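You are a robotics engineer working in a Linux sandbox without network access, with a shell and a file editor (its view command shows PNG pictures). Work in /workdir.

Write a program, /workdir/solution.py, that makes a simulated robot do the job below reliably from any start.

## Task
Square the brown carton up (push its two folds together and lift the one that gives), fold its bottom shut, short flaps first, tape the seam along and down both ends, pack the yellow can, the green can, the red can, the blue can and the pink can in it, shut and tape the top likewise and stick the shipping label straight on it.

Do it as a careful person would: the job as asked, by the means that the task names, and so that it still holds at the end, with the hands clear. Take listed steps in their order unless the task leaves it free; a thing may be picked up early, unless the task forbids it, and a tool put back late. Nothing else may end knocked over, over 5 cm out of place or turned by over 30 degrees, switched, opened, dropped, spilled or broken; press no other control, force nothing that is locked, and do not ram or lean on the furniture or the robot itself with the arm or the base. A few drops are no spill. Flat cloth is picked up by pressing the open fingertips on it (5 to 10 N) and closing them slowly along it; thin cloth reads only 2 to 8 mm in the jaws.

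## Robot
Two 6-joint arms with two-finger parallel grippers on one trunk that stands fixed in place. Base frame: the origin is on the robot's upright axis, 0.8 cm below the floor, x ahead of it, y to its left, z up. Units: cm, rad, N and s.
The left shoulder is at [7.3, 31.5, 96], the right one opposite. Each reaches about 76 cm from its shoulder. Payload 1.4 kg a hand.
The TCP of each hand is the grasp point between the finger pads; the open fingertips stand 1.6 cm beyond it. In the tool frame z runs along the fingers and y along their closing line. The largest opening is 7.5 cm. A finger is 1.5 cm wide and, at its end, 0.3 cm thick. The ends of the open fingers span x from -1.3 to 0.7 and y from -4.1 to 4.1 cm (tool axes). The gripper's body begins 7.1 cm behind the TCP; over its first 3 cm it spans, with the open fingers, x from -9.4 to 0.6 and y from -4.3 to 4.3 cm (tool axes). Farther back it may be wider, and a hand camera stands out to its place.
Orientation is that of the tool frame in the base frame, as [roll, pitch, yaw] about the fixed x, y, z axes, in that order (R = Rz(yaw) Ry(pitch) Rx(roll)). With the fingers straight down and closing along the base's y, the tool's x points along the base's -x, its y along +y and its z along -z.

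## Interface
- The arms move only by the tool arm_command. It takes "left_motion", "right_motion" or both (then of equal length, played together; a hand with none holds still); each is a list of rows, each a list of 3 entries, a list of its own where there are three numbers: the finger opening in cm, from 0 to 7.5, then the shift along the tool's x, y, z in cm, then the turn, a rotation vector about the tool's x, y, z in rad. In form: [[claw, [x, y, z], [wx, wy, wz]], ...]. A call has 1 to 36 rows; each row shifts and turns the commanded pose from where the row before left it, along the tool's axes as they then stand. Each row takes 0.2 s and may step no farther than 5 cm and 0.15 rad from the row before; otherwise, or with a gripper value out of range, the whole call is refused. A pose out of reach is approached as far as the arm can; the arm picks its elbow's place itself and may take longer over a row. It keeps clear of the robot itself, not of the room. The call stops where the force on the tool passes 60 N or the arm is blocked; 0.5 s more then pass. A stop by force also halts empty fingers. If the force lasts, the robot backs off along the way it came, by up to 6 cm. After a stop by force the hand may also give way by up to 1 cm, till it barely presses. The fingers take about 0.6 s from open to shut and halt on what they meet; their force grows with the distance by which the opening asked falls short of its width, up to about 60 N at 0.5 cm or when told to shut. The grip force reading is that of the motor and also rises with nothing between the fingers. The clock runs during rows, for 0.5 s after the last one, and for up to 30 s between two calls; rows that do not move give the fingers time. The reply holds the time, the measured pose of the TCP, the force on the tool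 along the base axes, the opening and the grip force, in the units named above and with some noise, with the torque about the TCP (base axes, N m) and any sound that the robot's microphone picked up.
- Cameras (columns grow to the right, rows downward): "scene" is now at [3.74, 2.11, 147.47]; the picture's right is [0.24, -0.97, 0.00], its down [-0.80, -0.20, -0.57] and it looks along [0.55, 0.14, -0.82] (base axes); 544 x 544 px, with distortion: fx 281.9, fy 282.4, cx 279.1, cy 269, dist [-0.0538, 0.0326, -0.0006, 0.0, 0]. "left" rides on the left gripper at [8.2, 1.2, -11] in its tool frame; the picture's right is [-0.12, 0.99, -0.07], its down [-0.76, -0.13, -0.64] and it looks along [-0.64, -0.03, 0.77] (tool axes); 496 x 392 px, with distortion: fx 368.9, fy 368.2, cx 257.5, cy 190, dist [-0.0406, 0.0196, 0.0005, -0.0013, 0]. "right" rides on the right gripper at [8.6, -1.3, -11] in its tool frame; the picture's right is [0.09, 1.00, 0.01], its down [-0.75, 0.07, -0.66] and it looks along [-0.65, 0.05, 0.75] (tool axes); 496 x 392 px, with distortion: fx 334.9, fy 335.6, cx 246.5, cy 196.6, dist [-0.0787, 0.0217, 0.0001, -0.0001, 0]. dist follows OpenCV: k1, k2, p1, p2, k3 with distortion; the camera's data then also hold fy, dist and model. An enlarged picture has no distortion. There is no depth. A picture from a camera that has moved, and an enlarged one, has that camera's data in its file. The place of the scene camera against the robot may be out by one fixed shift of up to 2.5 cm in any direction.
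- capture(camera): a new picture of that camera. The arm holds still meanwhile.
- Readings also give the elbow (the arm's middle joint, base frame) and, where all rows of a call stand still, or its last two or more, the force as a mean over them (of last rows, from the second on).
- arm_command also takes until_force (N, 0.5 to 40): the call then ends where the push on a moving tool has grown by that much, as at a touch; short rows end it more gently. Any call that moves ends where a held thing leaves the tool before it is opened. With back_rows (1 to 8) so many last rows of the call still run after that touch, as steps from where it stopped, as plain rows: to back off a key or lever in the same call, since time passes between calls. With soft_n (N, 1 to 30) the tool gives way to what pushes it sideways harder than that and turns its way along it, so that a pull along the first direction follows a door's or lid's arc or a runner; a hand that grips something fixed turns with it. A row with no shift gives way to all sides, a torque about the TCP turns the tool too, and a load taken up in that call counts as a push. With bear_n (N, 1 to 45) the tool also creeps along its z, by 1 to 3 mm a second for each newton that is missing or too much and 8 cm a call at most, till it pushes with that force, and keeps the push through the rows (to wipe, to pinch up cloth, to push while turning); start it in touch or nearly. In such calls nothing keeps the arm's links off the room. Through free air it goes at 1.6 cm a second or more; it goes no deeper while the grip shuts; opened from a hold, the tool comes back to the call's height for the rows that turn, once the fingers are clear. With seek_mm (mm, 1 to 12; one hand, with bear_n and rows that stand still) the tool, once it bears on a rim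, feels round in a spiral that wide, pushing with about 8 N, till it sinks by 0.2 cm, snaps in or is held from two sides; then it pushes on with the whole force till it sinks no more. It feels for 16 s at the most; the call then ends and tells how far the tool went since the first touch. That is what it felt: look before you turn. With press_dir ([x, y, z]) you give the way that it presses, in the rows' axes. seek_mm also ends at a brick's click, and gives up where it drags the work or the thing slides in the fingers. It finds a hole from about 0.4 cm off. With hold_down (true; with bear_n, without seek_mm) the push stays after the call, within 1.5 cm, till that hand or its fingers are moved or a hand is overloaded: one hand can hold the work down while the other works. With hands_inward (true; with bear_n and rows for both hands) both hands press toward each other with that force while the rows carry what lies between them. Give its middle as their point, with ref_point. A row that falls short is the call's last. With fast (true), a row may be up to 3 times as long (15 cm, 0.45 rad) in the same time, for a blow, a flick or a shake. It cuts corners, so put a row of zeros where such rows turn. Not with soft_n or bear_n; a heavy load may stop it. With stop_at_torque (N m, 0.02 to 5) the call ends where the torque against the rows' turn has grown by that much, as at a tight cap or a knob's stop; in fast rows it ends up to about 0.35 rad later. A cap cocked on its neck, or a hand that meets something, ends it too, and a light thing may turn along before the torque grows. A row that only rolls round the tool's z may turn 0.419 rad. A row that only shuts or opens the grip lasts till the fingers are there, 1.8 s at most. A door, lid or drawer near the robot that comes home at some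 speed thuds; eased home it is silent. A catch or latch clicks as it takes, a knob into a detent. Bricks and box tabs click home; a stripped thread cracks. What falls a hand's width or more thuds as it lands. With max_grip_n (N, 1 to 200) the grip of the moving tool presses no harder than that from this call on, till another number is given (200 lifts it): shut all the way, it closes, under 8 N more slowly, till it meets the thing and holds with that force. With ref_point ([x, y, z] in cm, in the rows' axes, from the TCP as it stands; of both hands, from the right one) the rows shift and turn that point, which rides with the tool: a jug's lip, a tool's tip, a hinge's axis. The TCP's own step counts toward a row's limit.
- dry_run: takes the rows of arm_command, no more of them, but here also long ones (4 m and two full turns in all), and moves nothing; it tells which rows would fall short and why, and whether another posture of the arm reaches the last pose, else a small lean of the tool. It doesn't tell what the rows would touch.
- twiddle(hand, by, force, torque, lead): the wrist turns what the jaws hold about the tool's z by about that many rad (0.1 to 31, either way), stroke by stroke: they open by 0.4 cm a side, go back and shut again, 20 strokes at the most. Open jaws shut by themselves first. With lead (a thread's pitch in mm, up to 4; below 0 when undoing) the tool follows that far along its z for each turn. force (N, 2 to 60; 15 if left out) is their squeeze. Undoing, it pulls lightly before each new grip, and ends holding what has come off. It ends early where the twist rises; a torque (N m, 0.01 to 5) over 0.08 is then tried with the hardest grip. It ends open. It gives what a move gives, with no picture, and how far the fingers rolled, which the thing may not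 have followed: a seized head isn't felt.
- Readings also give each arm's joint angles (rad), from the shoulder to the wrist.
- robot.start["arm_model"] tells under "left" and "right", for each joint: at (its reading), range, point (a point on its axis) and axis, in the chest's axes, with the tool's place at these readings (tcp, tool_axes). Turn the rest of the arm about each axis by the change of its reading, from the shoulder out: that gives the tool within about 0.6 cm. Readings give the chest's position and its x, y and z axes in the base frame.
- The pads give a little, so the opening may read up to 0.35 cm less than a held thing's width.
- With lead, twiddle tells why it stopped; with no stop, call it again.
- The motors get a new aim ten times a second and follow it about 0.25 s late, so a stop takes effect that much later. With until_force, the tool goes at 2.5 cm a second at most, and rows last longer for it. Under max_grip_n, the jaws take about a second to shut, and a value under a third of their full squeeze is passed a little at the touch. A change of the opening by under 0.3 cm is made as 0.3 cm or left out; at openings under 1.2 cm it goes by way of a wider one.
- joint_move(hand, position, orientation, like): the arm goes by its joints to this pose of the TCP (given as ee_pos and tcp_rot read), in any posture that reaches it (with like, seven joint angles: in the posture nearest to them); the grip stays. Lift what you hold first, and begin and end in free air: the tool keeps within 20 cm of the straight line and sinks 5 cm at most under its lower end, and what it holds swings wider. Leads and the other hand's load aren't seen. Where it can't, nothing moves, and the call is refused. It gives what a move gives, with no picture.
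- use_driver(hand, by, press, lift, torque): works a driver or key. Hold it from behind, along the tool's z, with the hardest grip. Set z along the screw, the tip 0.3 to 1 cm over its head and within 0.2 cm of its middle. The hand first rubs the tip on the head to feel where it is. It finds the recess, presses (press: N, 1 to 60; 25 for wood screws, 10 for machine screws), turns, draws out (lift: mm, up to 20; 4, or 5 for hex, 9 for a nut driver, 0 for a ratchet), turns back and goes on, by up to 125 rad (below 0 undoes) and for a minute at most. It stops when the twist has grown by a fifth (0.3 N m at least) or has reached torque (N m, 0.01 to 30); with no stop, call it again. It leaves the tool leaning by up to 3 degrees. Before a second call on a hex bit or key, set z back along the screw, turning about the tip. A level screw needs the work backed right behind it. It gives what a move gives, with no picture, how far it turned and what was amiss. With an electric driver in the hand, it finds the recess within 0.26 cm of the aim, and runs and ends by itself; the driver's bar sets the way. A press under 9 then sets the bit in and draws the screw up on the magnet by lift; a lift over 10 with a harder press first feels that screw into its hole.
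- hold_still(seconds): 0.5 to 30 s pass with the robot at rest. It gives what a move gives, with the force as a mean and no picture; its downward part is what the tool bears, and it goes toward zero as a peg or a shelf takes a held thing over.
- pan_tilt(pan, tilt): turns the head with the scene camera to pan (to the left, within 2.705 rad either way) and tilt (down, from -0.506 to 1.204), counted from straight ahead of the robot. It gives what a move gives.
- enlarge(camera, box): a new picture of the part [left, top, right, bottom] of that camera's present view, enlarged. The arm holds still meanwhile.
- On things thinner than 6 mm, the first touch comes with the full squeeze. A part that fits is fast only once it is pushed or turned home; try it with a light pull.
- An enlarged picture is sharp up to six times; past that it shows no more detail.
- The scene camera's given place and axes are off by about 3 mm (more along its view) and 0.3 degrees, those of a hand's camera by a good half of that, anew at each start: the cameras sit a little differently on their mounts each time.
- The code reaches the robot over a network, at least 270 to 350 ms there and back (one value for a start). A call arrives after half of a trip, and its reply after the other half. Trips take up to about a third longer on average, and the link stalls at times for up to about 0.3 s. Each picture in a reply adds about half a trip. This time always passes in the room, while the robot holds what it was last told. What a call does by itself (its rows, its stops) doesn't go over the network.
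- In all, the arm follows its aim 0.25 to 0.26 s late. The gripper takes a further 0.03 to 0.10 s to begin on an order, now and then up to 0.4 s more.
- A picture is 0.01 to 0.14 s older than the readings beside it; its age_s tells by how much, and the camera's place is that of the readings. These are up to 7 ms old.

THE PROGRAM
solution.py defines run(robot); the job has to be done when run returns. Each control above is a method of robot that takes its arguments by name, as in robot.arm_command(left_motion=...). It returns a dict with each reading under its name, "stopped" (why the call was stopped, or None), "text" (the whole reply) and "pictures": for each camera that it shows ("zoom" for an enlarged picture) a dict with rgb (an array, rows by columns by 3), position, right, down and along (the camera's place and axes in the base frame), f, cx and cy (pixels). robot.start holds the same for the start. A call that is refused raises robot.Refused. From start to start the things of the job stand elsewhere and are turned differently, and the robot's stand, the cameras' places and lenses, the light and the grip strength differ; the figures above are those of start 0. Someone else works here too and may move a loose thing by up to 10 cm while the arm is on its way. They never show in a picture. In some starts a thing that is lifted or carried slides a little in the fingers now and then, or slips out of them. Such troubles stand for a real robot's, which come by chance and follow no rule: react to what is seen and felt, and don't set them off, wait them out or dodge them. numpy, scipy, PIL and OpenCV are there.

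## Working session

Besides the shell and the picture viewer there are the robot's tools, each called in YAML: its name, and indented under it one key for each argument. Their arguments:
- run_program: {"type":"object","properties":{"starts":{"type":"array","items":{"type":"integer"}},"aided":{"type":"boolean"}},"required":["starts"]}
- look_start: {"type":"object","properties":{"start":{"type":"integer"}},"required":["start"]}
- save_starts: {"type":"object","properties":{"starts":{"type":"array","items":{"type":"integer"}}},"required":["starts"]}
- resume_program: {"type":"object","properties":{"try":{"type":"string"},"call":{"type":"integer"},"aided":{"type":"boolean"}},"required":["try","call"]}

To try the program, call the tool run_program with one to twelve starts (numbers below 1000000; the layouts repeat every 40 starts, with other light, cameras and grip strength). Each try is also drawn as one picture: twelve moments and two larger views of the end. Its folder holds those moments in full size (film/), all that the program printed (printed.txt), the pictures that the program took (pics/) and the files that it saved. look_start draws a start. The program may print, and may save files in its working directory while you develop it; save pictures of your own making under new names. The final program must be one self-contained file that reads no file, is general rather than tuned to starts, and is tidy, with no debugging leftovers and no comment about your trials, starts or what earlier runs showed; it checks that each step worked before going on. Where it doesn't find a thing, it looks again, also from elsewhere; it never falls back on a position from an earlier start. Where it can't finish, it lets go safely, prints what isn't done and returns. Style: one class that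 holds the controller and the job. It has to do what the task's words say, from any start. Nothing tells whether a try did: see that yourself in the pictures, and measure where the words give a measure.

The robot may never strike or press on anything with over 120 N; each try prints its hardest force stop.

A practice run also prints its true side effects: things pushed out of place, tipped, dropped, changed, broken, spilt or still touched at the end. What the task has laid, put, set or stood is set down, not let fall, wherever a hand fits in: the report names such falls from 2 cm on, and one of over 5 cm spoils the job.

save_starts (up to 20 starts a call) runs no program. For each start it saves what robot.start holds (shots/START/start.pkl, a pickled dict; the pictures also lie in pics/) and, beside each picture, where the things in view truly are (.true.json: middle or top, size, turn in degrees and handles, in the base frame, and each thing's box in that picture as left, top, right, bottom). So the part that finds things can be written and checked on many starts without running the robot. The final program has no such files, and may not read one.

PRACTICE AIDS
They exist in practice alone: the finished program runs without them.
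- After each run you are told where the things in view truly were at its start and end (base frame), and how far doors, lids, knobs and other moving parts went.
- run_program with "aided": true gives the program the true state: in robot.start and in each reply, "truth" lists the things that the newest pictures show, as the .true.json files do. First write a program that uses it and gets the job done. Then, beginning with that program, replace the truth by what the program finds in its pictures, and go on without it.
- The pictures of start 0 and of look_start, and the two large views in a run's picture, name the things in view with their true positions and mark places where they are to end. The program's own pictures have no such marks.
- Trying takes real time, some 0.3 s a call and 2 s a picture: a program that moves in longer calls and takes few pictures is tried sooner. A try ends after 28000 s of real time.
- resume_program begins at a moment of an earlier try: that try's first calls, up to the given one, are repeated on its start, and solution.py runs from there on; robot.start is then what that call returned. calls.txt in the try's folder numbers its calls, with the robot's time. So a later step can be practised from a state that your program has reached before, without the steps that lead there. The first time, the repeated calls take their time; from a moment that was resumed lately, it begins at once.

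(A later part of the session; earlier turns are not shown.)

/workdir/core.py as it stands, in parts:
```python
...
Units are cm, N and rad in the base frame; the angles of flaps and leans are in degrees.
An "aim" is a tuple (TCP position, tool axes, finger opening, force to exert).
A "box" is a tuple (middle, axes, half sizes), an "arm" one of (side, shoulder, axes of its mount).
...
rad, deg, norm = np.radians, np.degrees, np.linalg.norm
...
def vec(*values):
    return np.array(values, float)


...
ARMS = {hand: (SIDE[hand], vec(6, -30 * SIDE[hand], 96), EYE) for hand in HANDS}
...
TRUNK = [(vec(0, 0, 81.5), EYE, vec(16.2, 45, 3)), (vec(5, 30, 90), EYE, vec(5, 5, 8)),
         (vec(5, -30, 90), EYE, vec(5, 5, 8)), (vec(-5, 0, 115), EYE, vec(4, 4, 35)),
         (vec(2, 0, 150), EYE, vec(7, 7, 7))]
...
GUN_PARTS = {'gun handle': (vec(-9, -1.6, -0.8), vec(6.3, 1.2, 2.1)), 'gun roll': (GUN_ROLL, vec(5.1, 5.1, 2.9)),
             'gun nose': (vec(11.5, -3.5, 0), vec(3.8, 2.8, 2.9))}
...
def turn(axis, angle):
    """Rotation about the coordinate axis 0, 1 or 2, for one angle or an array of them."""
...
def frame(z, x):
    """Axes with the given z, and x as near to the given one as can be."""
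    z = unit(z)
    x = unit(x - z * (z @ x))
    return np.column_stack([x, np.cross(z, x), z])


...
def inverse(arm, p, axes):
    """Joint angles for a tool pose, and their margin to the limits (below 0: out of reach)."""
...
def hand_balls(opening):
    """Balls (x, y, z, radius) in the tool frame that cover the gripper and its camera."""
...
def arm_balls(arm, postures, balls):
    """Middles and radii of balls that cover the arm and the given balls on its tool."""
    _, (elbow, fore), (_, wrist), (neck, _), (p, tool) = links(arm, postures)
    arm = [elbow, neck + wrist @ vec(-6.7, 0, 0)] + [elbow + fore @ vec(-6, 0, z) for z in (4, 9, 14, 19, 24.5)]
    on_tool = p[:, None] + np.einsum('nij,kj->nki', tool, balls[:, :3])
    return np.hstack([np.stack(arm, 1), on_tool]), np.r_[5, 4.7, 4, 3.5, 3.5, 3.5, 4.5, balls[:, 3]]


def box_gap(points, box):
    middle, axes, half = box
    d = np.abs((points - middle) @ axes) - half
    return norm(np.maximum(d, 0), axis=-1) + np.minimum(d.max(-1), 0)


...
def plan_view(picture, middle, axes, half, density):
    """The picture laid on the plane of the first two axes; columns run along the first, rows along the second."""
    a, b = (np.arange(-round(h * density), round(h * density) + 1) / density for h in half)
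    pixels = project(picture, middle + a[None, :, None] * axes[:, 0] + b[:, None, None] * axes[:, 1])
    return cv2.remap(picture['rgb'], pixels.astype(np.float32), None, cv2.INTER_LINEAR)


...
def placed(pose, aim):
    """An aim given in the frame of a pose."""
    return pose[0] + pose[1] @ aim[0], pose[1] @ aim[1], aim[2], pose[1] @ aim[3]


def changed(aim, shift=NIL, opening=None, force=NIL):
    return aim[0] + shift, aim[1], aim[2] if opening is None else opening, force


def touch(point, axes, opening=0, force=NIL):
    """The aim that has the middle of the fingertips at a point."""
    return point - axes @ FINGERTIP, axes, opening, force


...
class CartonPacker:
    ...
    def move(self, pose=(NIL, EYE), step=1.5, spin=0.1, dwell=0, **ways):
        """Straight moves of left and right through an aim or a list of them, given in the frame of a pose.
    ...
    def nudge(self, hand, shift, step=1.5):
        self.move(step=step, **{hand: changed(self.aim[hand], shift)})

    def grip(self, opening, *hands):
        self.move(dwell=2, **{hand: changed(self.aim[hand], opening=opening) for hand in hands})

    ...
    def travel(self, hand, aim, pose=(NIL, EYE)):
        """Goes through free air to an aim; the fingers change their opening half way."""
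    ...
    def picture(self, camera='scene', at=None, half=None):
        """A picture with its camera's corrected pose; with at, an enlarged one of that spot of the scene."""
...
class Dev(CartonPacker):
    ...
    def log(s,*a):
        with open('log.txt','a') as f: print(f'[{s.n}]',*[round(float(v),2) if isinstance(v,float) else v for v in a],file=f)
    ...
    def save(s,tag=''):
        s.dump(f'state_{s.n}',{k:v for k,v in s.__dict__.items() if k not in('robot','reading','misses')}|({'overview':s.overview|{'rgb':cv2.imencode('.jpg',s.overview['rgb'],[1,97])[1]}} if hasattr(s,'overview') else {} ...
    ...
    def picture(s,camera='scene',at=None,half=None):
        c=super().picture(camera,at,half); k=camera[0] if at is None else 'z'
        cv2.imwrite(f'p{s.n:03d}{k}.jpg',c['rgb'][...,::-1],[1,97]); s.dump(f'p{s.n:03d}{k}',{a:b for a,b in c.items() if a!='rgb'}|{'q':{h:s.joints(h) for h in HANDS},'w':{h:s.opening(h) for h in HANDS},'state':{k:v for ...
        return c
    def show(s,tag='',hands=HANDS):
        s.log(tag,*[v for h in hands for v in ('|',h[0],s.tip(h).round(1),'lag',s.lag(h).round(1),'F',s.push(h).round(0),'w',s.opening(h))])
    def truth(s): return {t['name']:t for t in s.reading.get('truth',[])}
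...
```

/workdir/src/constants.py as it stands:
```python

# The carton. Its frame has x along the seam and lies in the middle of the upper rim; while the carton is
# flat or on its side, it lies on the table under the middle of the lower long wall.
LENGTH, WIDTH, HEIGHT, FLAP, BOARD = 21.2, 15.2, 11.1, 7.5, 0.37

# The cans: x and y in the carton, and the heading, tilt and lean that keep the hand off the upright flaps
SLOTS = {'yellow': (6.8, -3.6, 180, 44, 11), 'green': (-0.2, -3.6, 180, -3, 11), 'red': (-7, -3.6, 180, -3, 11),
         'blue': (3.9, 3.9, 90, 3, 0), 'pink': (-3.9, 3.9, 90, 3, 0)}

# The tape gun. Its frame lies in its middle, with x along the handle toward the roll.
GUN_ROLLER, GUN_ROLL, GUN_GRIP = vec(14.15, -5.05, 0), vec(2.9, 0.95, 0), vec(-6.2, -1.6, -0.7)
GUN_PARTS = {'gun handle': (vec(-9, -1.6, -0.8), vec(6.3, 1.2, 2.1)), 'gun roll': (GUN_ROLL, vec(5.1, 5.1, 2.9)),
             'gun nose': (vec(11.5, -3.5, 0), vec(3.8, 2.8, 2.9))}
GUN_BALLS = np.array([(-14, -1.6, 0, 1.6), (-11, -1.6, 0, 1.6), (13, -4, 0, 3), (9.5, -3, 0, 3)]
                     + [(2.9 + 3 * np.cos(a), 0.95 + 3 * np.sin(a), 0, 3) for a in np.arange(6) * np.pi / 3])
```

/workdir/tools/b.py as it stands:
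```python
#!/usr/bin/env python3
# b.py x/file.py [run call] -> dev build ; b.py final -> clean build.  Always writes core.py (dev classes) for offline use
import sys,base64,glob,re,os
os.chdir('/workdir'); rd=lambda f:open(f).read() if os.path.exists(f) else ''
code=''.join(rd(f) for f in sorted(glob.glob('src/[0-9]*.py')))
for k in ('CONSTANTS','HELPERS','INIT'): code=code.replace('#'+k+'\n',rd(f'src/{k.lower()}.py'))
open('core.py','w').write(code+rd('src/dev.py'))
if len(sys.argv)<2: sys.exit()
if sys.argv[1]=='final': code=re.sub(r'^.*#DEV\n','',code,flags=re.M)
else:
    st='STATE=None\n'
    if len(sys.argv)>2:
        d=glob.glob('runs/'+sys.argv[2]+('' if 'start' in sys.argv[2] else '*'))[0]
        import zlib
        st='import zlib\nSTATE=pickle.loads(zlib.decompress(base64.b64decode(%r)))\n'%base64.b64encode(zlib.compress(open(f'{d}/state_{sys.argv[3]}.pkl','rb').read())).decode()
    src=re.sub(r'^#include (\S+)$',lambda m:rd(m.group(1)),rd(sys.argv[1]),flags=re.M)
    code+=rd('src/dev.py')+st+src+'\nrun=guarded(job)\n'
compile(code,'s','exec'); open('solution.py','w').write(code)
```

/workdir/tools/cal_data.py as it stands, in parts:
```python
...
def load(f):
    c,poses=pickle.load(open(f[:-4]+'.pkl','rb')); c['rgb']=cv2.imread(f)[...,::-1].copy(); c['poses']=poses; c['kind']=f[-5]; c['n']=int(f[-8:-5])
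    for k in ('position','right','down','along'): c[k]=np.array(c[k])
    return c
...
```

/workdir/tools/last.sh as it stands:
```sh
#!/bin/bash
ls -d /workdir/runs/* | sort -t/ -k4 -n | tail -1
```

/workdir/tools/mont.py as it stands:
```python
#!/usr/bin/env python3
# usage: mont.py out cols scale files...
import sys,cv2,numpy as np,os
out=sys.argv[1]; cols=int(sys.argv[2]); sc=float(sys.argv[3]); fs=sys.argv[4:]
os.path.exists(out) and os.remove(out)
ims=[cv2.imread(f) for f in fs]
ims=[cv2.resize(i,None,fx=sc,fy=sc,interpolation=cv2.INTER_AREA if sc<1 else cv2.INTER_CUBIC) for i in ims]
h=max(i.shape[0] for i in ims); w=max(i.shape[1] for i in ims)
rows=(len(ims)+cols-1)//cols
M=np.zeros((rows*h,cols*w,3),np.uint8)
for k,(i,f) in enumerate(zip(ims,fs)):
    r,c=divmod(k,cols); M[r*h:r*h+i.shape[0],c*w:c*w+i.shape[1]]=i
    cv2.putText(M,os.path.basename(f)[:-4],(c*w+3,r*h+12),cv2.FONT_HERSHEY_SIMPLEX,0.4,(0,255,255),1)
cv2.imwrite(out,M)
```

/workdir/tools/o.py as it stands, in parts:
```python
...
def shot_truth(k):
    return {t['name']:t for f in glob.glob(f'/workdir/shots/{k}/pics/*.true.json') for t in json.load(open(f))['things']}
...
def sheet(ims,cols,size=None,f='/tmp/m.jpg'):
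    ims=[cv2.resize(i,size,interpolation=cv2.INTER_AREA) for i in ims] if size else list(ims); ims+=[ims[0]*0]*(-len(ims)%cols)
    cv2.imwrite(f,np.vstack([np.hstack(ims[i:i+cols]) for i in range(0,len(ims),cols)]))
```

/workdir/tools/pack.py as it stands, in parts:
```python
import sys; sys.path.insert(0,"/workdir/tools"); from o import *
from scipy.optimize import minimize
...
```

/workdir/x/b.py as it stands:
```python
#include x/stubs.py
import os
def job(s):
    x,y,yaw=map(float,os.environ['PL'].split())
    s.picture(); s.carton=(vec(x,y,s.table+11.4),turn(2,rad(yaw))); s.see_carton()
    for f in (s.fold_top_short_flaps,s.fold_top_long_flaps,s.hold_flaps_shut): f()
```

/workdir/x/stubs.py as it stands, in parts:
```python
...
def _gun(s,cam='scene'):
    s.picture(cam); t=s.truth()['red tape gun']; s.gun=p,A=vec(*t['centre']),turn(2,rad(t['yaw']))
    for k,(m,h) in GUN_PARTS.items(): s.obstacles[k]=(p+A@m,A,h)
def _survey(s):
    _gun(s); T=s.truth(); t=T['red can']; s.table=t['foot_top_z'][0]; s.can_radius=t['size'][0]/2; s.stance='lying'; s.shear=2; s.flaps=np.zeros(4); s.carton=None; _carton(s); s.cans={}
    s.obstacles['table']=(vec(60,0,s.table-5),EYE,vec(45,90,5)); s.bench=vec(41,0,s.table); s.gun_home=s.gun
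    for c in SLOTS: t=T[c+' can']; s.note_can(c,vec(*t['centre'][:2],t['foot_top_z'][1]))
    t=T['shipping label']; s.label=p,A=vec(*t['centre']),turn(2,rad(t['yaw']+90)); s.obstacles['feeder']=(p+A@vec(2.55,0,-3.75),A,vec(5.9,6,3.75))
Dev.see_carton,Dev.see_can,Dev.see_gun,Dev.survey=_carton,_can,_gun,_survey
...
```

View /tmp/m.jpg

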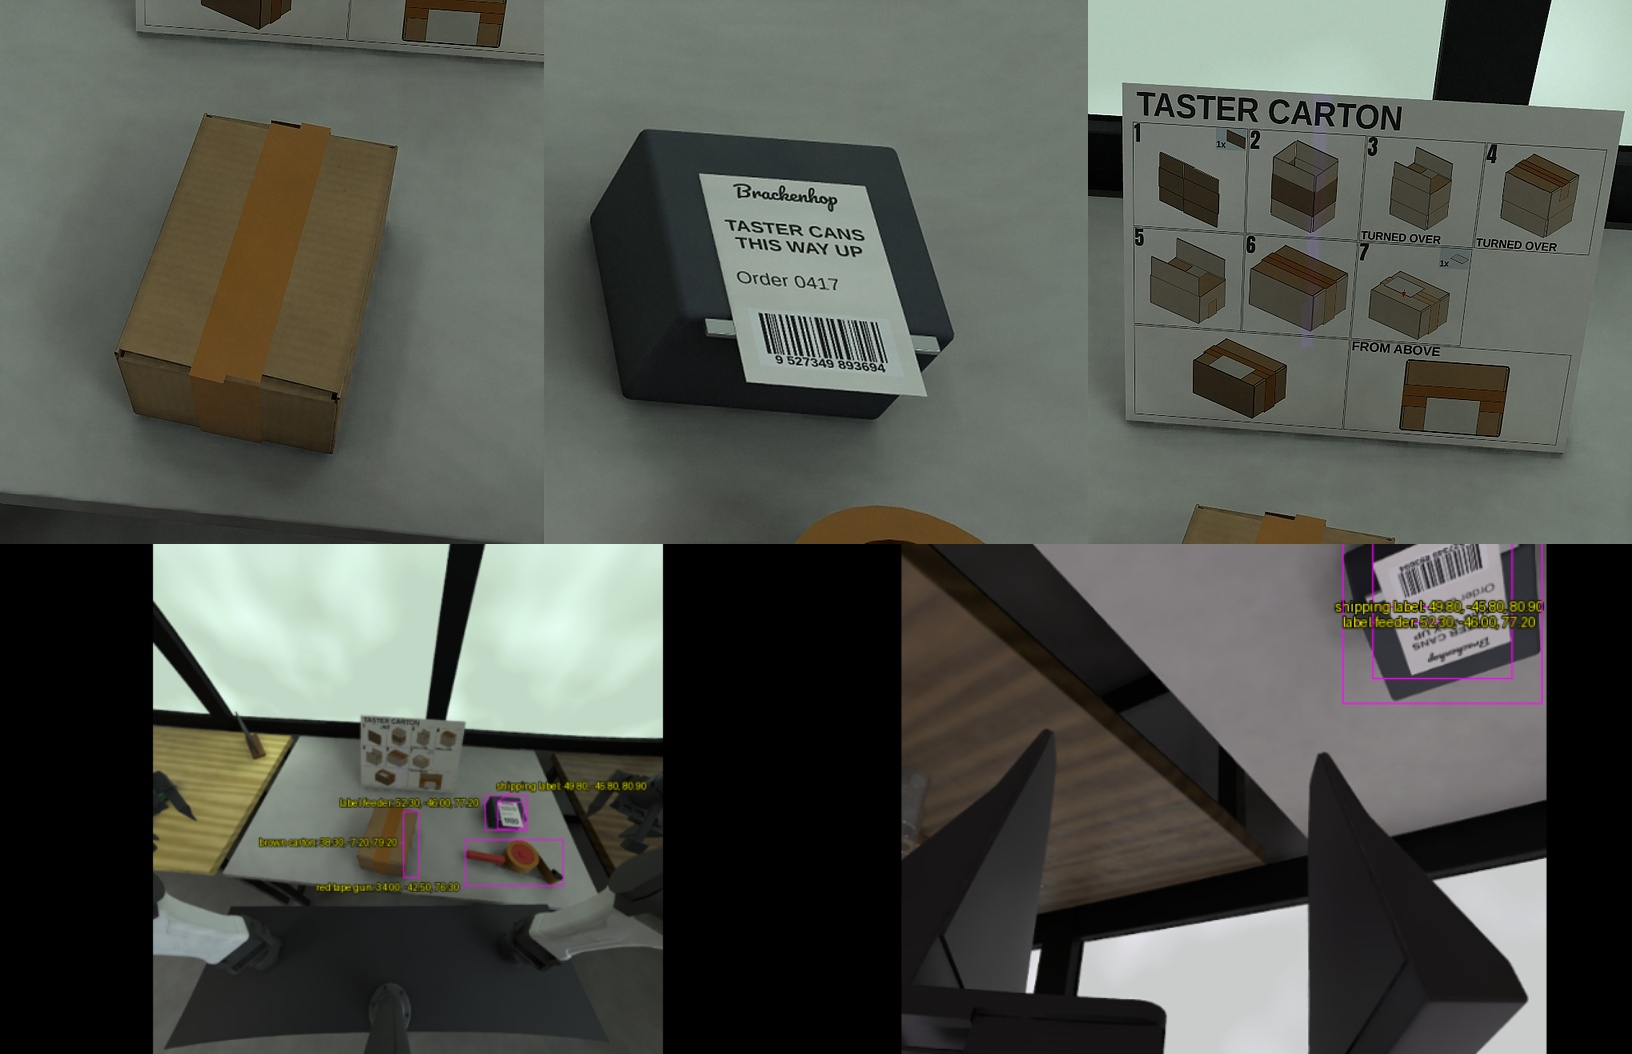

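```bash
cd /workdir && cat > /tmp/t.py <<'E'
import sys; sys.path.insert(0,"/workdir/tools"); from o import *
A=ARMS['right']
def pinch(pitch,cam,yaw=0):
    return touch(vec(-5.7+1.6,0,0),turn(2,rad(yaw))@turn(1,rad(pitch))@frame(X,cam*Y),2)
def ev(aim,boxes=()):
    q,m=inverse(A,*aim[:2]); P,r=arm_balls(A,q[None],hand_balls(aim[2])); return m,min((box_gap(P[0],b)-r).min() for b in TRUNK+list(boxes))
for y in (-16,0,15,30):
  for x in (40,44):
    print('carton',x,y,[(p,c,*np.round(ev(placed((vec(x,0,85),turn(2,rad(y))),changed(pinch(p,c),-3*Y))),2).tolist()) for p in (20,30) for c in (1,-1)])
for k in range(40):
    T=shot_truth(k)
    if 'shipping label' not in T or 'red tape gun' not in T: print(k,'-'); continue
    t=T['shipping label']; L=(vec(*t['centre']),turn(2,rad(t['yaw']+90))); g=T['red tape gun']; p,G=vec(*g['centre']),turn(2,rad(g['yaw']))
    B=[(p+G@m,G,h) for m,h in GUN_PARTS.values()]
    def both(pp,c):
        a=pinch(pp,c); return np.minimum(ev(placed(L,a),B),ev(placed(L,changed(a,-3.5*X+0.5*Z)),B))
    print(k,L[0][:2].round(),round(t['yaw']+90),' '.join('%d/%d:%.2f,%.0f'%(pp,c,*both(pp,c)) for pp in (20,30,40) for c in (1,-1)))
E
python3 /tmp/t.py
```

```text
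carton 40 -16 [(20, 1, -0.79, 2.44), (20, -1, 0.32, 3.18), (30, 1, -0.8, 5.47), (30, -1, 0.5, 6.39)]
carton 44 -16 [(20, 1, -0.51, 4.0), (20, -1, 0.35, 5.62), (30, 1, -0.6, 7.17), (30, -1, 0.52, 8.64)]
carton 40 0 [(20, 1, -0.06, 2.71), (20, -1, 0.48, 2.71), (30, 1, -0.19, 5.94), (30, -1, 0.63, 5.94)]
carton 44 0 [(20, 1, 0.06, 4.76), (20, -1, 0.56, 4.76), (30, 1, -0.07, 7.9), (30, -1, 0.69, 7.9)]
carton 40 15 [(20, 1, 0.22, 3.92), (20, -1, 0.49, 2.84), (30, 1, 0.19, 7.09), (30, -1, 0.57, 6.05)]
carton 44 15 [(20, 1, 0.27, 5.87), (20, -1, 0.51, 5.02), (30, 1, 0.25, 9.64), (30, -1, 0.65, 8.1)]
carton 40 30 [(20, 1, 0.13, 5.36), (20, -1, 0.24, 3.66), (30, 1, 0.31, 7.76), (30, -1, 0.4, 6.79)]
carton 44 30 [(20, 1, 0.24, 7.14), (20, -1, 0.3, 5.71), (30, 1, 0.45, 11.08), (30, -1, 0.51, 9.22)]
0 -
1 -
2 -
3 [ 64. -17.] -1 20/1:0.39,2 20/-1:0.54,2 30/1:0.35,3 30/-1:0.72,3 40/1:0.32,3 40/-1:0.78,3
4 -
5 [ 50. -36.] -34 20/1:0.02,1 20/-1:0.45,4 30/1:0.04,3 30/-1:0.56,5 40/1:-0.02,4 40/-1:0.65,7
6 -
7 -
8 -
9 -
10 -
11 -
12 -
13 [ 66. -21.] 24 20/1:0.58,1 20/-1:0.37,1 30/1:0.75,2 30/-1:0.32,3 40/1:0.80,3 40/-1:0.29,4
14 [ 50. -37.] 0 20/1:0.03,0 20/-1:-0.19,0 30/1:0.28,1 30/-1:0.16,1 40/1:0.39,2 40/-1:0.28,2
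15 -
16 [ 67. -25.] 6 20/1:0.46,1 20/-1:0.45,0 30/1:0.56,1 30/-1:0.52,1 40/1:0.57,2 40/-1:0.53,2
17 [ 66. -20.] -35 20/1:-0.12,6 20/-1:0.47,7 30/1:-0.28,7 30/-1:0.58,8 40/1:-0.36,8 40/-1:0.39,10
18 [ 50. -46.] -6 20/1:0.14,0 20/-1:-0.14,0 30/1:0.42,1 30/-1:0.24,1 40/1:0.52,2 40/-1:0.31,2
19 [ 45. -38.] -30 20/1:-0.42,0 20/-1:0.18,3 30/1:0.01,2 30/-1:0.27,5 40/1:0.12,4 40/-1:0.37,6
20 [ 52. -25.] 22 20/1:0.19,1 20/-1:-0.12,2 30/1:0.44,2 30/-1:0.25,3 40/1:0.54,3 40/-1:0.26,4
21 -
22 -
23 -
24 -
25 -
26 -
27 -
28 [ 56. -54.] -6 20/1:0.48,0 20/-1:0.25,0 30/1:0.83,1 30/-1:0.25,1 40/1:0.89,1 40/-1:0.21,2
29 -
30 [ 60. -32.] -12 20/1:0.16,1 20/-1:0.30,3 30/1:0.41,2 30/-1:0.66,5 40/1:0.39,4 40/-1:0.74,6
31 -
32 [ 56. -42.] 28 20/1:0.44,4 20/-1:-0.16,3 30/1:0.59,7 30/-1:-0.30,5 40/1:0.75,9 40/-1:-0.37,7
33 -
34 [ 58. -45.] 14 20/1:0.66,3 20/-1:0.15,1 30/1:0.77,4 30/-1:0.04,3 40/1:0.90,6 40/-1:-0.03,5
35 -
36 [ 52. -32.] -13 20/1:-0.22,2 20/-1:0.04,3 30/1:0.21,4 30/-1:0.35,5 40/1:0.31,5 40/-1:0.45,6
37 [ 62. -18.] 28 20/1:0.52,1 20/-1:0.34,3 30/1:0.76,2 30/-1:0.31,5 40/1:0.82,3 40/-1:0.28,5
38 -
39 -
```

```bash
cd /workdir && cat > src/70_label.py <<'E'

    # ------------------------------------------------------------------ the label

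    @staticmethod
    def at_label(camera, opening, pitch=30):
        """The aim (label frame) with one finger over and one under the label's free end."""
        axes = turn(1, rad(pitch)) @ frame(X, camera * Y)
        return touch(vec(1.4 - LABEL[0] / 2, 0, -0.15), axes, opening)
E
echo '
# The shipping label. Its frame lies in its middle, with x from the free end toward the feeder.
LABEL, FEEDER = vec(11.4, 7.6), vec(11.8, 12, 7.5)' >> src/constants.py
cat > x/a.py <<'E'
#include x/stubs.py
def lab(s,tag,at):
    s.picture(at=at,half=11); s.picture('right'); s.show(tag,['right']); s.log('   ',s.truth().get('shipping label'))
def job(s):
    s.picture(); A=s.at_label(-1,2.5)
    s.travel('right',changed(A,vec(-4,0,0.6)),s.label); lab(s,'before',s.label[0])
    s.move(s.label,0.7,right=A); s.grip(0,'right'); lab(s,'pinched',s.label[0]); s.save()
    s.move(s.label,0.7,right=[changed(A,vec(-0.5,0,3),0)]); lab(s,'up3',s.label[0])
    s.move(s.label,1,right=[changed(A,vec(-1,0,12),0)]); lab(s,'up12',s.label[0]+8*Z); s.save()
E
python3 tools/b.py x/a.py 081 417 && python3 tools/fake.py 078
```

```text
[431] CHECKPOINT end t 890.95
```

resume_program:
  try: "081_start18"
  call: 417
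  aided: true

```text
start 18: the program ran to its end; ended at 898 s after 14 calls; force stops 0; side effects: order label is still touched; picture: runs/082_start18/film.png
truly, at the start (base frame, cm): brown carton middle [42.5, 0.7, 73.6], turned -96.0 degrees; yellow can middle [58.5, 15.8, 77.7], turned 12.0 degrees; brown carton inside top [37.6, 1.2, 81.3], turned -96.0 degrees; green can middle [29.7, 30.5, 77.7], turned 168.0 degrees; red can middle [50.8, 28.5, 77.7], turned -164.0 degrees; blue can middle [43.2, 36.8, 77.7], turned 90.0 degrees; pink can middle [58.2, 24.2, 77.7], turned -165.0 degrees; shipping label middle [49.8, -45.8, 80.9], turned -96.0 degrees; red tape gun middle [33.6, -42.0, 76.3], turned -100.0 degrees; label feeder middle [52.3, -46.0, 77.2], turned -96.0 degrees; brown carton right bottom flap middle [31.7, -16.3, 73.9], turned to -0.0 degrees (shut 90.0, open 0.0); brown carton right wall middle [40.7, -17.2, 73.9], turned to 2.0 degrees (shut 90.0, open 0.0); brown carton back bottom flap middle [31.6, -13.2, 74.5], turned to 0.0 degrees (shut 90.0, open 0.0); brown carton back wall middle [41.0, -14.2, 74.5], turned to 178.0 degrees (shut 90.0, open 0.0); brown carton right top flap middle [49.6, -18.1, 73.9], turned to -0.0 degrees (shut 90.0, open 0.0); brown carton back top flap middle [50.3, -15.2, 74.5], turned to 0.0 degrees (shut 90.0, open 0.0)
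truly, at the end (base frame, cm): brown carton middle [38.3, -7.2, 79.2], turned 165.0 degrees; yellow can middle [45.2, -3.9, 78.4], turned 60.0 degrees; green can middle [39.5, -2.3, 78.0], turned 84.0 degrees; blue can middle [45.2, 3.2, 78.4], turned 65.0 degrees; shipping label middle [47.5, -45.6, 90.3], turned -95.0 degrees; label feeder middle [52.3, -46.0, 77.2], turned -96.0 degrees; red tape gun middle [33.5, -43.2, 76.3], turned -102.0 degrees; brown carton front top flap middle [39.3, -3.6, 84.7], turned to 90.3 degrees (shut 90.0, open 0.0)
truly, parts that move: brown carton right bottom flap turns from 90 (shut) to 0 (open) degrees: -0 at the start, -0 to -0 on the way, -0 at the end; brown carton right wall turns from 90 (shut) to 0 (open) degrees: 2 at the start, 2 to 87.5 on the way, 87.5 at the end; brown carton back bottom flap turns from 90 (shut) to 0 (open) degrees: 0 at the start, 0 to 0 on the way, 0 at the end; brown carton back wall turns from 90 (shut) to 0 (open) degrees: 178 at the start, 92.5 to 178 on the way, 92.5 at the end; brown carton right top flap turns from 90 (shut) to 0 (open) degrees: -0 at the start, -0 to 90 on the way, 90 at the end; brown carton back top flap turns from 90 (shut) to 0 (open) degrees: 0 at the start, 0 to 90.3 on the way, 90.3 at the end; brown carton left top flap turns from 90 (shut) to 0 (open) degrees: 90 at the start, 90 to 90 on the way, 90 at the end; brown carton front top flap turns from 90 (shut) to 0 (open) degrees: 90.3 at the start, 90.3 to 90.3 on the way, 90.3 at the end
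```

```bash
cd /workdir && d=$(tools/last.sh); cat $d/log.txt | grep -v TRUE | sed "s/('y'.*//"; rm -f /tmp/m.jpg; python3 tools/mont.py /tmp/m.jpg 4 0.7 $d/p*z.jpg $d/p*r.jpg
```

```text
[421] before | r [ 41.4 -45.   81.6] lag [-0.2 -0.   0.2] F [ 1. -0.  1.] w 2.48
[421]     {'name': 'shipping label', 'centre': [49.8, -45.8, 80.9], 'size': [7.6, 11.4, 0.0], 'yaw': -96.0, 'tilt': 0, 'foot_top_z': [80.9, 81.0]}
[425] pinched | r [ 46.1 -45.5  81.8] lag [ 0.6 -0.2  1.1] F [-1.  1.  1.] w 0.03
[425]     {'name': 'shipping label', 'centre': [50.1, -45.8, 81.9], 'size': [7.6, 11.4, 0.0], 'yaw': -96.0, 'tilt': 0, 'foot_top_z': [80.9, 82.9]}
[425] CHECKPOINT  t 890.0
[428] up3 | r [ 45.  -45.4  83.8] lag [-0.  -0.1  0.1] F [-1.  1.  2.] w 0.03
[428]     {'name': 'shipping label', 'centre': [48.9, -45.7, 82.9], 'size': [7.6, 11.4, 0.0], 'yaw': -96.0, 'tilt': 20, 'foot_top_z': [80.9, 85.0]}
[431] up12 | r [ 44.5 -45.4  92.9] lag [-0.  -0.2  0.2] F [0. 0. 0.] w 0.01
[431]     {'name': 'shipping label', 'centre': [47.5, -45.6, 90.3], 'size': [7.6, 11.4, 0.0], 'yaw': -95.0, 'tilt': 43, 'foot_top_z': [86.5, 94.0]}
[431] CHECKPOINT  t 896.7
[431] CHECKPOINT end t 896.7
```

View /tmp/m.jpg

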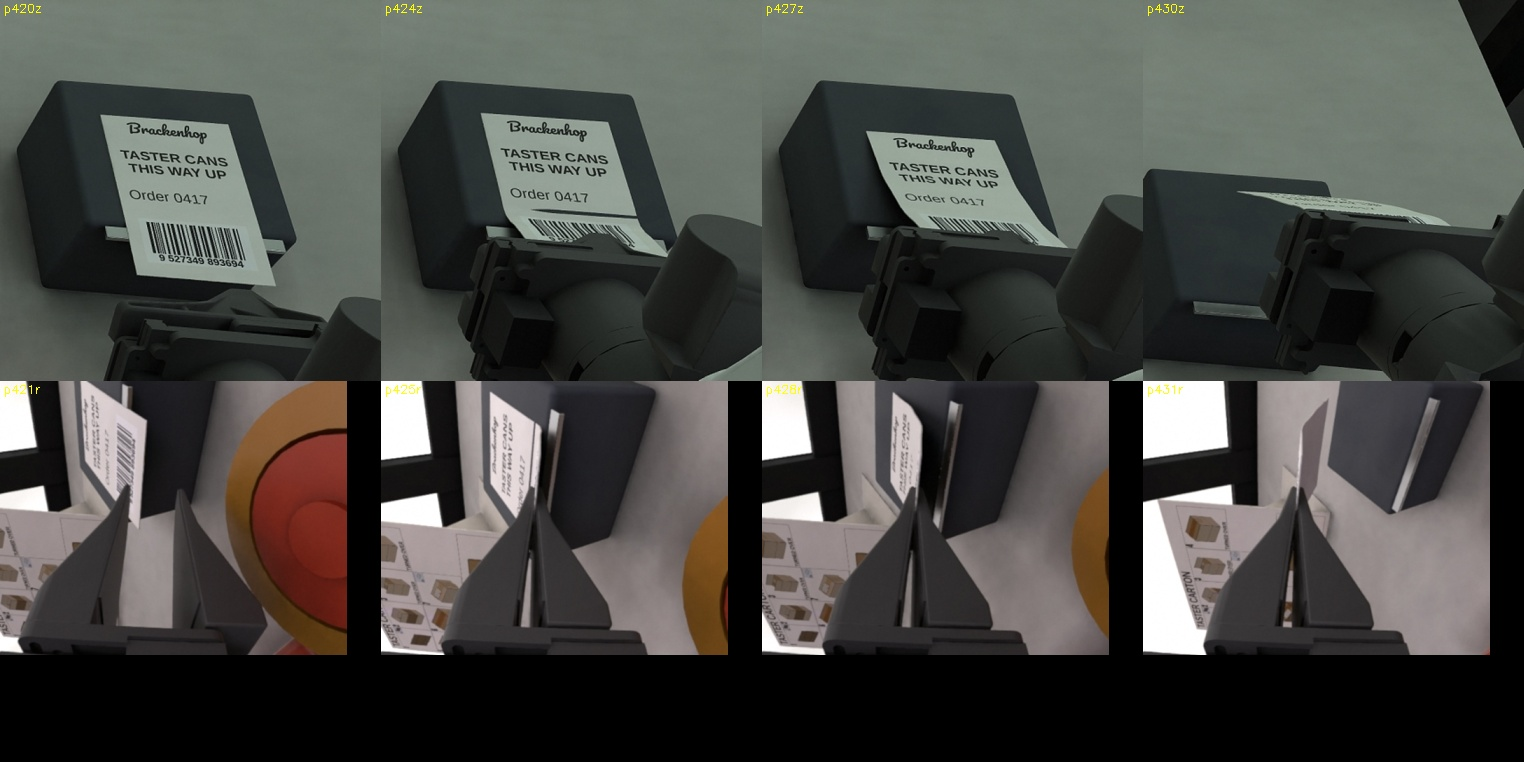

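```bash
cd /workdir && cat > x/a.py <<'E'
#include x/stubs.py
def lab(s,tag):
    s.picture(at=s.carton[0],half=14); s.picture('right'); s.show(tag); t=s.truth().get('shipping label')
    if t: s.log('   ',(vec(*t['centre'])-s.carton[0])@s.carton[1],t['yaw'],t['tilt'],t['foot_top_z'])
def job(s):
    s.picture(); P=(s.carton[0]-3*s.carton[1][:,1],s.carton[1])
    def lay(a,w=0): return touch(vec(5.7-9.5*np.cos(rad(a)),0,9.5*np.sin(rad(a))),s.at_label(-1,0,22)[1],w)
    def dab(x,z,f=0): return touch(vec(x,0,z),frame(vec(0,-0.15,-1),-X+0*Y),3.5,-f*Z)
    def dab(x,y,z,f=0): return touch(vec(x,y,z),frame(vec(0,-0.25,-1),Y),3,-f*Z)
    s.nudge('right',5*Z)
    s.travel('right',changed(lay(36),5*Z),P); lab(s,'above')
    s.move(P,0.7,right=[lay(a) for a in (36,28,20,14,8)]); lab(s,'laid'); s.save()
    s.travel('left',dab(3,0,6),P); s.move(P,1,left=[dab(3,0,0.3),dab(3,0,0,8)],dwell=1); lab(s,'pressed')
    s.move(P,0.5,right=[changed(lay(8,1.5),0.7*Z),changed(lay(8,1.5),vec(-5,0,1.5))]); lab(s,'left'); s.save()
E
python3 tools/b.py x/a.py 082 431 && python3 tools/fake.py 078
```

```text
[446] CHECKPOINT end t 917.4
```

resume_program:
  try: "082_start18"
  call: 431
  aided: true

```text
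start 18: the program ran to its end; ended at 923 s after 15 calls; force stops 0; side effects: order label is still touched; picture: runs/083_start18/film.png
truly, at the start (base frame, cm): brown carton middle [42.5, 0.7, 73.6], turned -96.0 degrees; yellow can middle [58.5, 15.8, 77.7], turned 12.0 degrees; brown carton inside top [37.6, 1.2, 81.3], turned -96.0 degrees; green can middle [29.7, 30.5, 77.7], turned 168.0 degrees; red can middle [50.8, 28.5, 77.7], turned -164.0 degrees; blue can middle [43.2, 36.8, 77.7], turned 90.0 degrees; pink can middle [58.2, 24.2, 77.7], turned -165.0 degrees; shipping label middle [49.8, -45.8, 80.9], turned -96.0 degrees; red tape gun middle [33.6, -42.0, 76.3], turned -100.0 degrees; label feeder middle [52.3, -46.0, 77.2], turned -96.0 degrees; brown carton right bottom flap middle [31.7, -16.3, 73.9], turned to -0.0 degrees (shut 90.0, open 0.0); brown carton right wall middle [40.7, -17.2, 73.9], turned to 2.0 degrees (shut 90.0, open 0.0); brown carton back bottom flap middle [31.6, -13.2, 74.5], turned to 0.0 degrees (shut 90.0, open 0.0); brown carton back wall middle [41.0, -14.2, 74.5], turned to 178.0 degrees (shut 90.0, open 0.0); brown carton right top flap middle [49.6, -18.1, 73.9], turned to -0.0 degrees (shut 90.0, open 0.0); brown carton back top flap middle [50.3, -15.2, 74.5], turned to 0.0 degrees (shut 90.0, open 0.0)
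truly, at the end (base frame, cm): brown carton middle [38.3, -7.3, 79.2], turned 166.0 degrees; green can middle [39.4, -2.4, 78.0], turned 84.0 degrees; shipping label middle [39.8, -2.7, 85.1], turned -103.0 degrees; brown carton front top flap middle [39.2, -3.6, 84.7], turned to 90.2 degrees (shut 90.0, open 0.0); brown carton left top flap middle [46.5, -1.6, 84.3], turned to 89.9 degrees (shut 90.0, open 0.0); brown carton right top flap middle [33.2, 2.1, 84.3], turned to 89.9 degrees (shut 90.0, open 0.0); brown carton back top flap middle [40.5, 4.1, 84.7], turned to 90.2 degrees (shut 90.0, open 0.0); brown carton right wall middle [29.5, 2.9, 79.2], turned to 87.5 degrees (shut 90.0, open 0.0); brown carton left wall middle [50.2, -2.4, 79.2], turned to 87.5 degrees (shut 90.0, open 0.0); brown carton back wall middle [41.4, 7.8, 79.2], turned to 92.5 degrees (shut 90.0, open 0.0); leaflet middle [77.6, -8.5, 86.7], turned -96.0 degrees; red tape gun middle [33.5, -43.2, 76.3], turned -102.0 degrees; label feeder middle [52.3, -46.0, 77.2], turned -96.0 degrees
truly, parts that move: brown carton right bottom flap turns from 90 (shut) to 0 (open) degrees: -0 at the start, -0 to -0 on the way, -0 at the end; brown carton right wall turns from 90 (shut) to 0 (open) degrees: 2 at the start, 2 to 87.5 on the way, 87.5 at the end; brown carton back bottom flap turns from 90 (shut) to 0 (open) degrees: 0 at the start, 0 to 0 on the way, 0 at the end; brown carton back wall turns from 90 (shut) to 0 (open) degrees: 178 at the start, 92.5 to 178 on the way, 92.5 at the end; brown carton right top flap turns from 90 (shut) to 0 (open) degrees: -0 at the start, -0 to 90 on the way, 89.9 at the end; brown carton back top flap turns from 90 (shut) to 0 (open) degrees: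 0 at the start, 0 to 90.3 on the way, 90.2 at the end; brown carton front top flap turns from 90 (shut) to 0 (open) degrees: 90.3 at the start, 90.2 to 90.3 on the way, 90.2 at the end; brown carton left top flap turns from 90 (shut) to 0 (open) degrees: 90 at the start, 89.9 to 90 on the way, 89.9 at the end
```

```bash
cd /workdir && d=$(tools/last.sh); cat $d/log.txt | grep -v TRUE | sed "s/('y'.*//"; rm -f /tmp/m.jpg; python3 tools/mont.py /tmp/m.jpg 4 0.7 $d/p*z.jpg $d/p*r.jpg
```

```text
[436] above | l [ 30.3  53.  102.8] lag [-0.2  0.1  0.4] F [ 1.  1. -3.] w 7.5 | r [37.2 -2.4 95.4] lag [-0.  -0.2  0. ] F [-0.  0.  1.] w 0.01
[436]     [ 1.58 -2.91  8.1 ] -104.0 37 [89.7, 96.1]
[439] laid | l [ 30.3  53.  102.8] lag [-0.2  0.1  0.4] F [ 1.  1. -3.] w 7.5 | r [35.5 -1.8 86.2] lag [-0.  -0.1  0.1] F [0. 1. 0.] w 0.01
[439]     [ 0.82 -2.81  1.1 ] -104.0 3 [84.9, 86.9]
[439] CHECKPOINT  t 908.6
[443] pressed | l [41.7 -3.5 85.1] lag [-0.4 -0.   0.3] F [ 1. -0. -9.] w 3.03 | r [35.5 -1.8 86.2] lag [-0.  -0.1  0.1] F [0. 0. 0.] w 0.01
[443]     [ 0.82 -2.81  1.1 ] -103.0 5 [84.9, 86.8]
[446] left | l [41.7 -3.5 85.1] lag [-0.4 -0.   0.3] F [ 0. -0. -9.] w 3.04 | r [30.7 -0.5 87.6] lag [-0.  -0.1  0. ] F [-0.  0.  1.] w 1.51
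[446]     [ 0.63 -2.86  0.3 ] -103.0 5 [84.9, 85.3]
[446] CHECKPOINT  t 921.9
[446] CHECKPOINT end t 921.9
```

View /tmp/m.jpg

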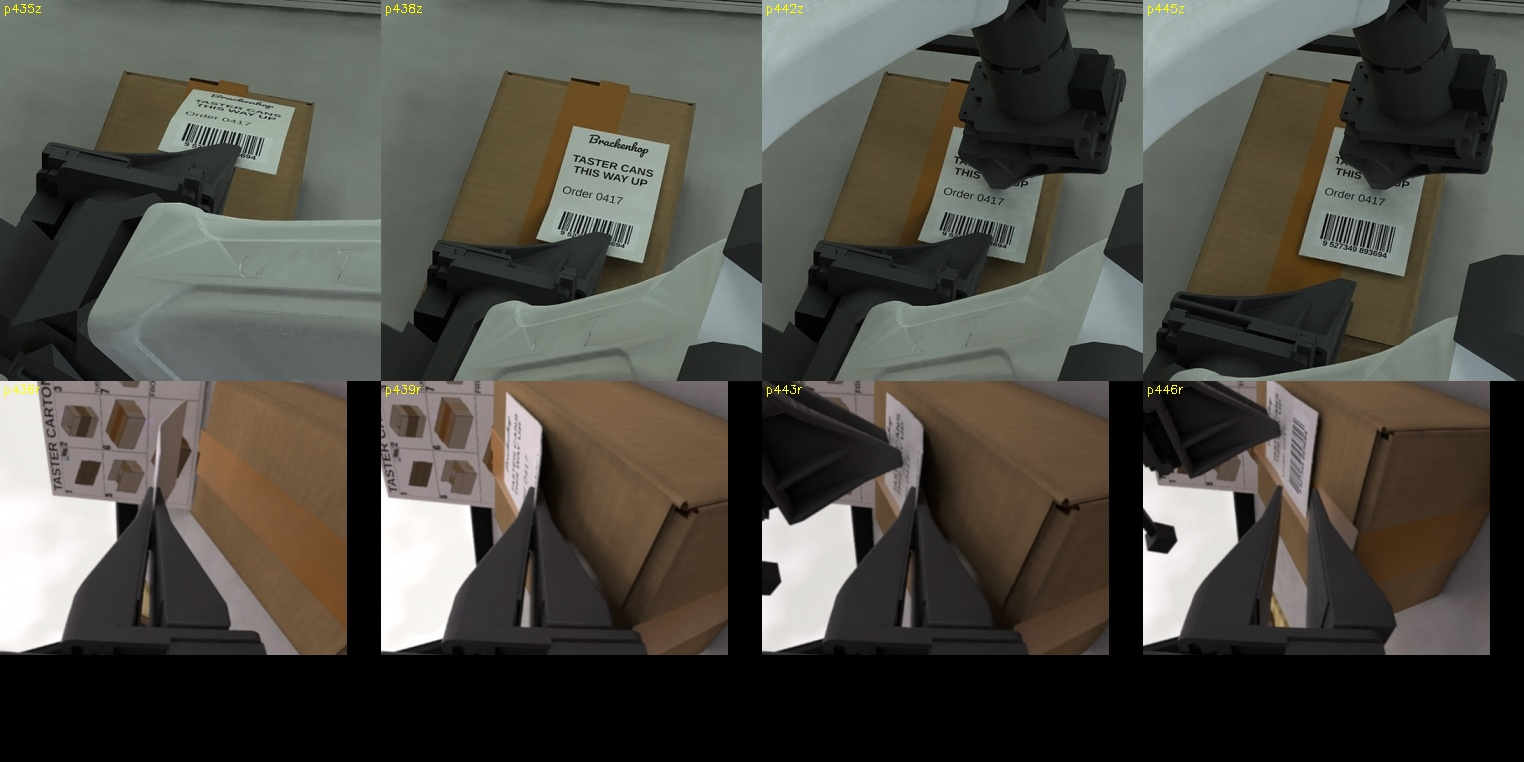

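```bash
cd /workdir && python3 - <<'E'
import json,glob
for f in sorted(glob.glob('runs/082_start18/truth*'))+sorted(glob.glob('runs/081_start18/truth*'))[-5:]:
    print(f[5:8],f[-8:-5],[(t['centre'],t['yaw'],t['tilt']) for t in json.load(open(f)) if t['name']=='red tape gun'])
E
```

```text
082 418 [([33.5, -43.2, 76.3], -102.0, 0)]
082 420 [([33.5, -43.2, 76.3], -102.0, 0)]
082 421 [([33.5, -43.2, 76.3], -102.0, 0)]
082 424 [([33.5, -43.2, 76.3], -102.0, 0)]
082 425 [([33.5, -43.2, 76.3], -102.0, 0)]
082 427 [([33.5, -43.2, 76.3], -102.0, 0)]
082 428 [([33.5, -43.2, 76.3], -102.0, 0)]
082 430 [([33.5, -43.2, 76.3], -102.0, 0)]
082 431 [([33.5, -43.2, 76.3], -102.0, 0)]
081 404 [([22.8, 4.8, 107.0], -13.0, 91)]
081 412 [([34.0, -42.5, 76.3], -102.0, 0)]
081 415 [([34.0, -42.5, 76.3], -102.0, 0)]
081 416 [([34.0, -42.5, 76.3], -102.0, 0)]
081 417 [([34.0, -42.5, 76.3], -102.0, 0)]
```

```bash
cd /workdir && cat > /tmp/t.py <<'E'
import sys; sys.path.insert(0,"/workdir/tools"); from o import *
ims=[]
for k in range(40):
    s=pickle.load(open(f'/workdir/shots/{k}/start.pkl','rb')); raw=s['pictures']['scene']; T=shot_truth(k)
    c={'rgb':np.asarray(raw['rgb'],np.uint8),'position':vec(*raw['position']),'axes':frame(vec(*raw['along']),vec(*raw['right'])),'focus':vec(raw['f'],raw.get('fy',raw['f'])),'centre':vec(raw['cx'],raw['cy']),'k':raw.get('dist',(0,0))}
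    z=[t['foot_top_z'][0] for n,t in T.items() if n.endswith(' can')][0]
    v=plan_view(c,vec(50,0,z),np.c_[-Y,-X,Z],(70,42),1.6)[...,::-1].copy()
    v=np.clip(v*(150/np.median(v[50:90,60:170])),0,255).astype(np.uint8)
    for x in (20,30): cv2.line(v,(95,int((92-x)*1.6)),(130,int((92-x)*1.6)),(0,0,255),1)
    cv2.putText(v,str(k),(2,12),0,.45,(0,255,255)); ims.append(v)
sheet(ims,7)
E
rm -f /tmp/m.jpg; python3 /tmp/t.py
```

```text
(no output)
```

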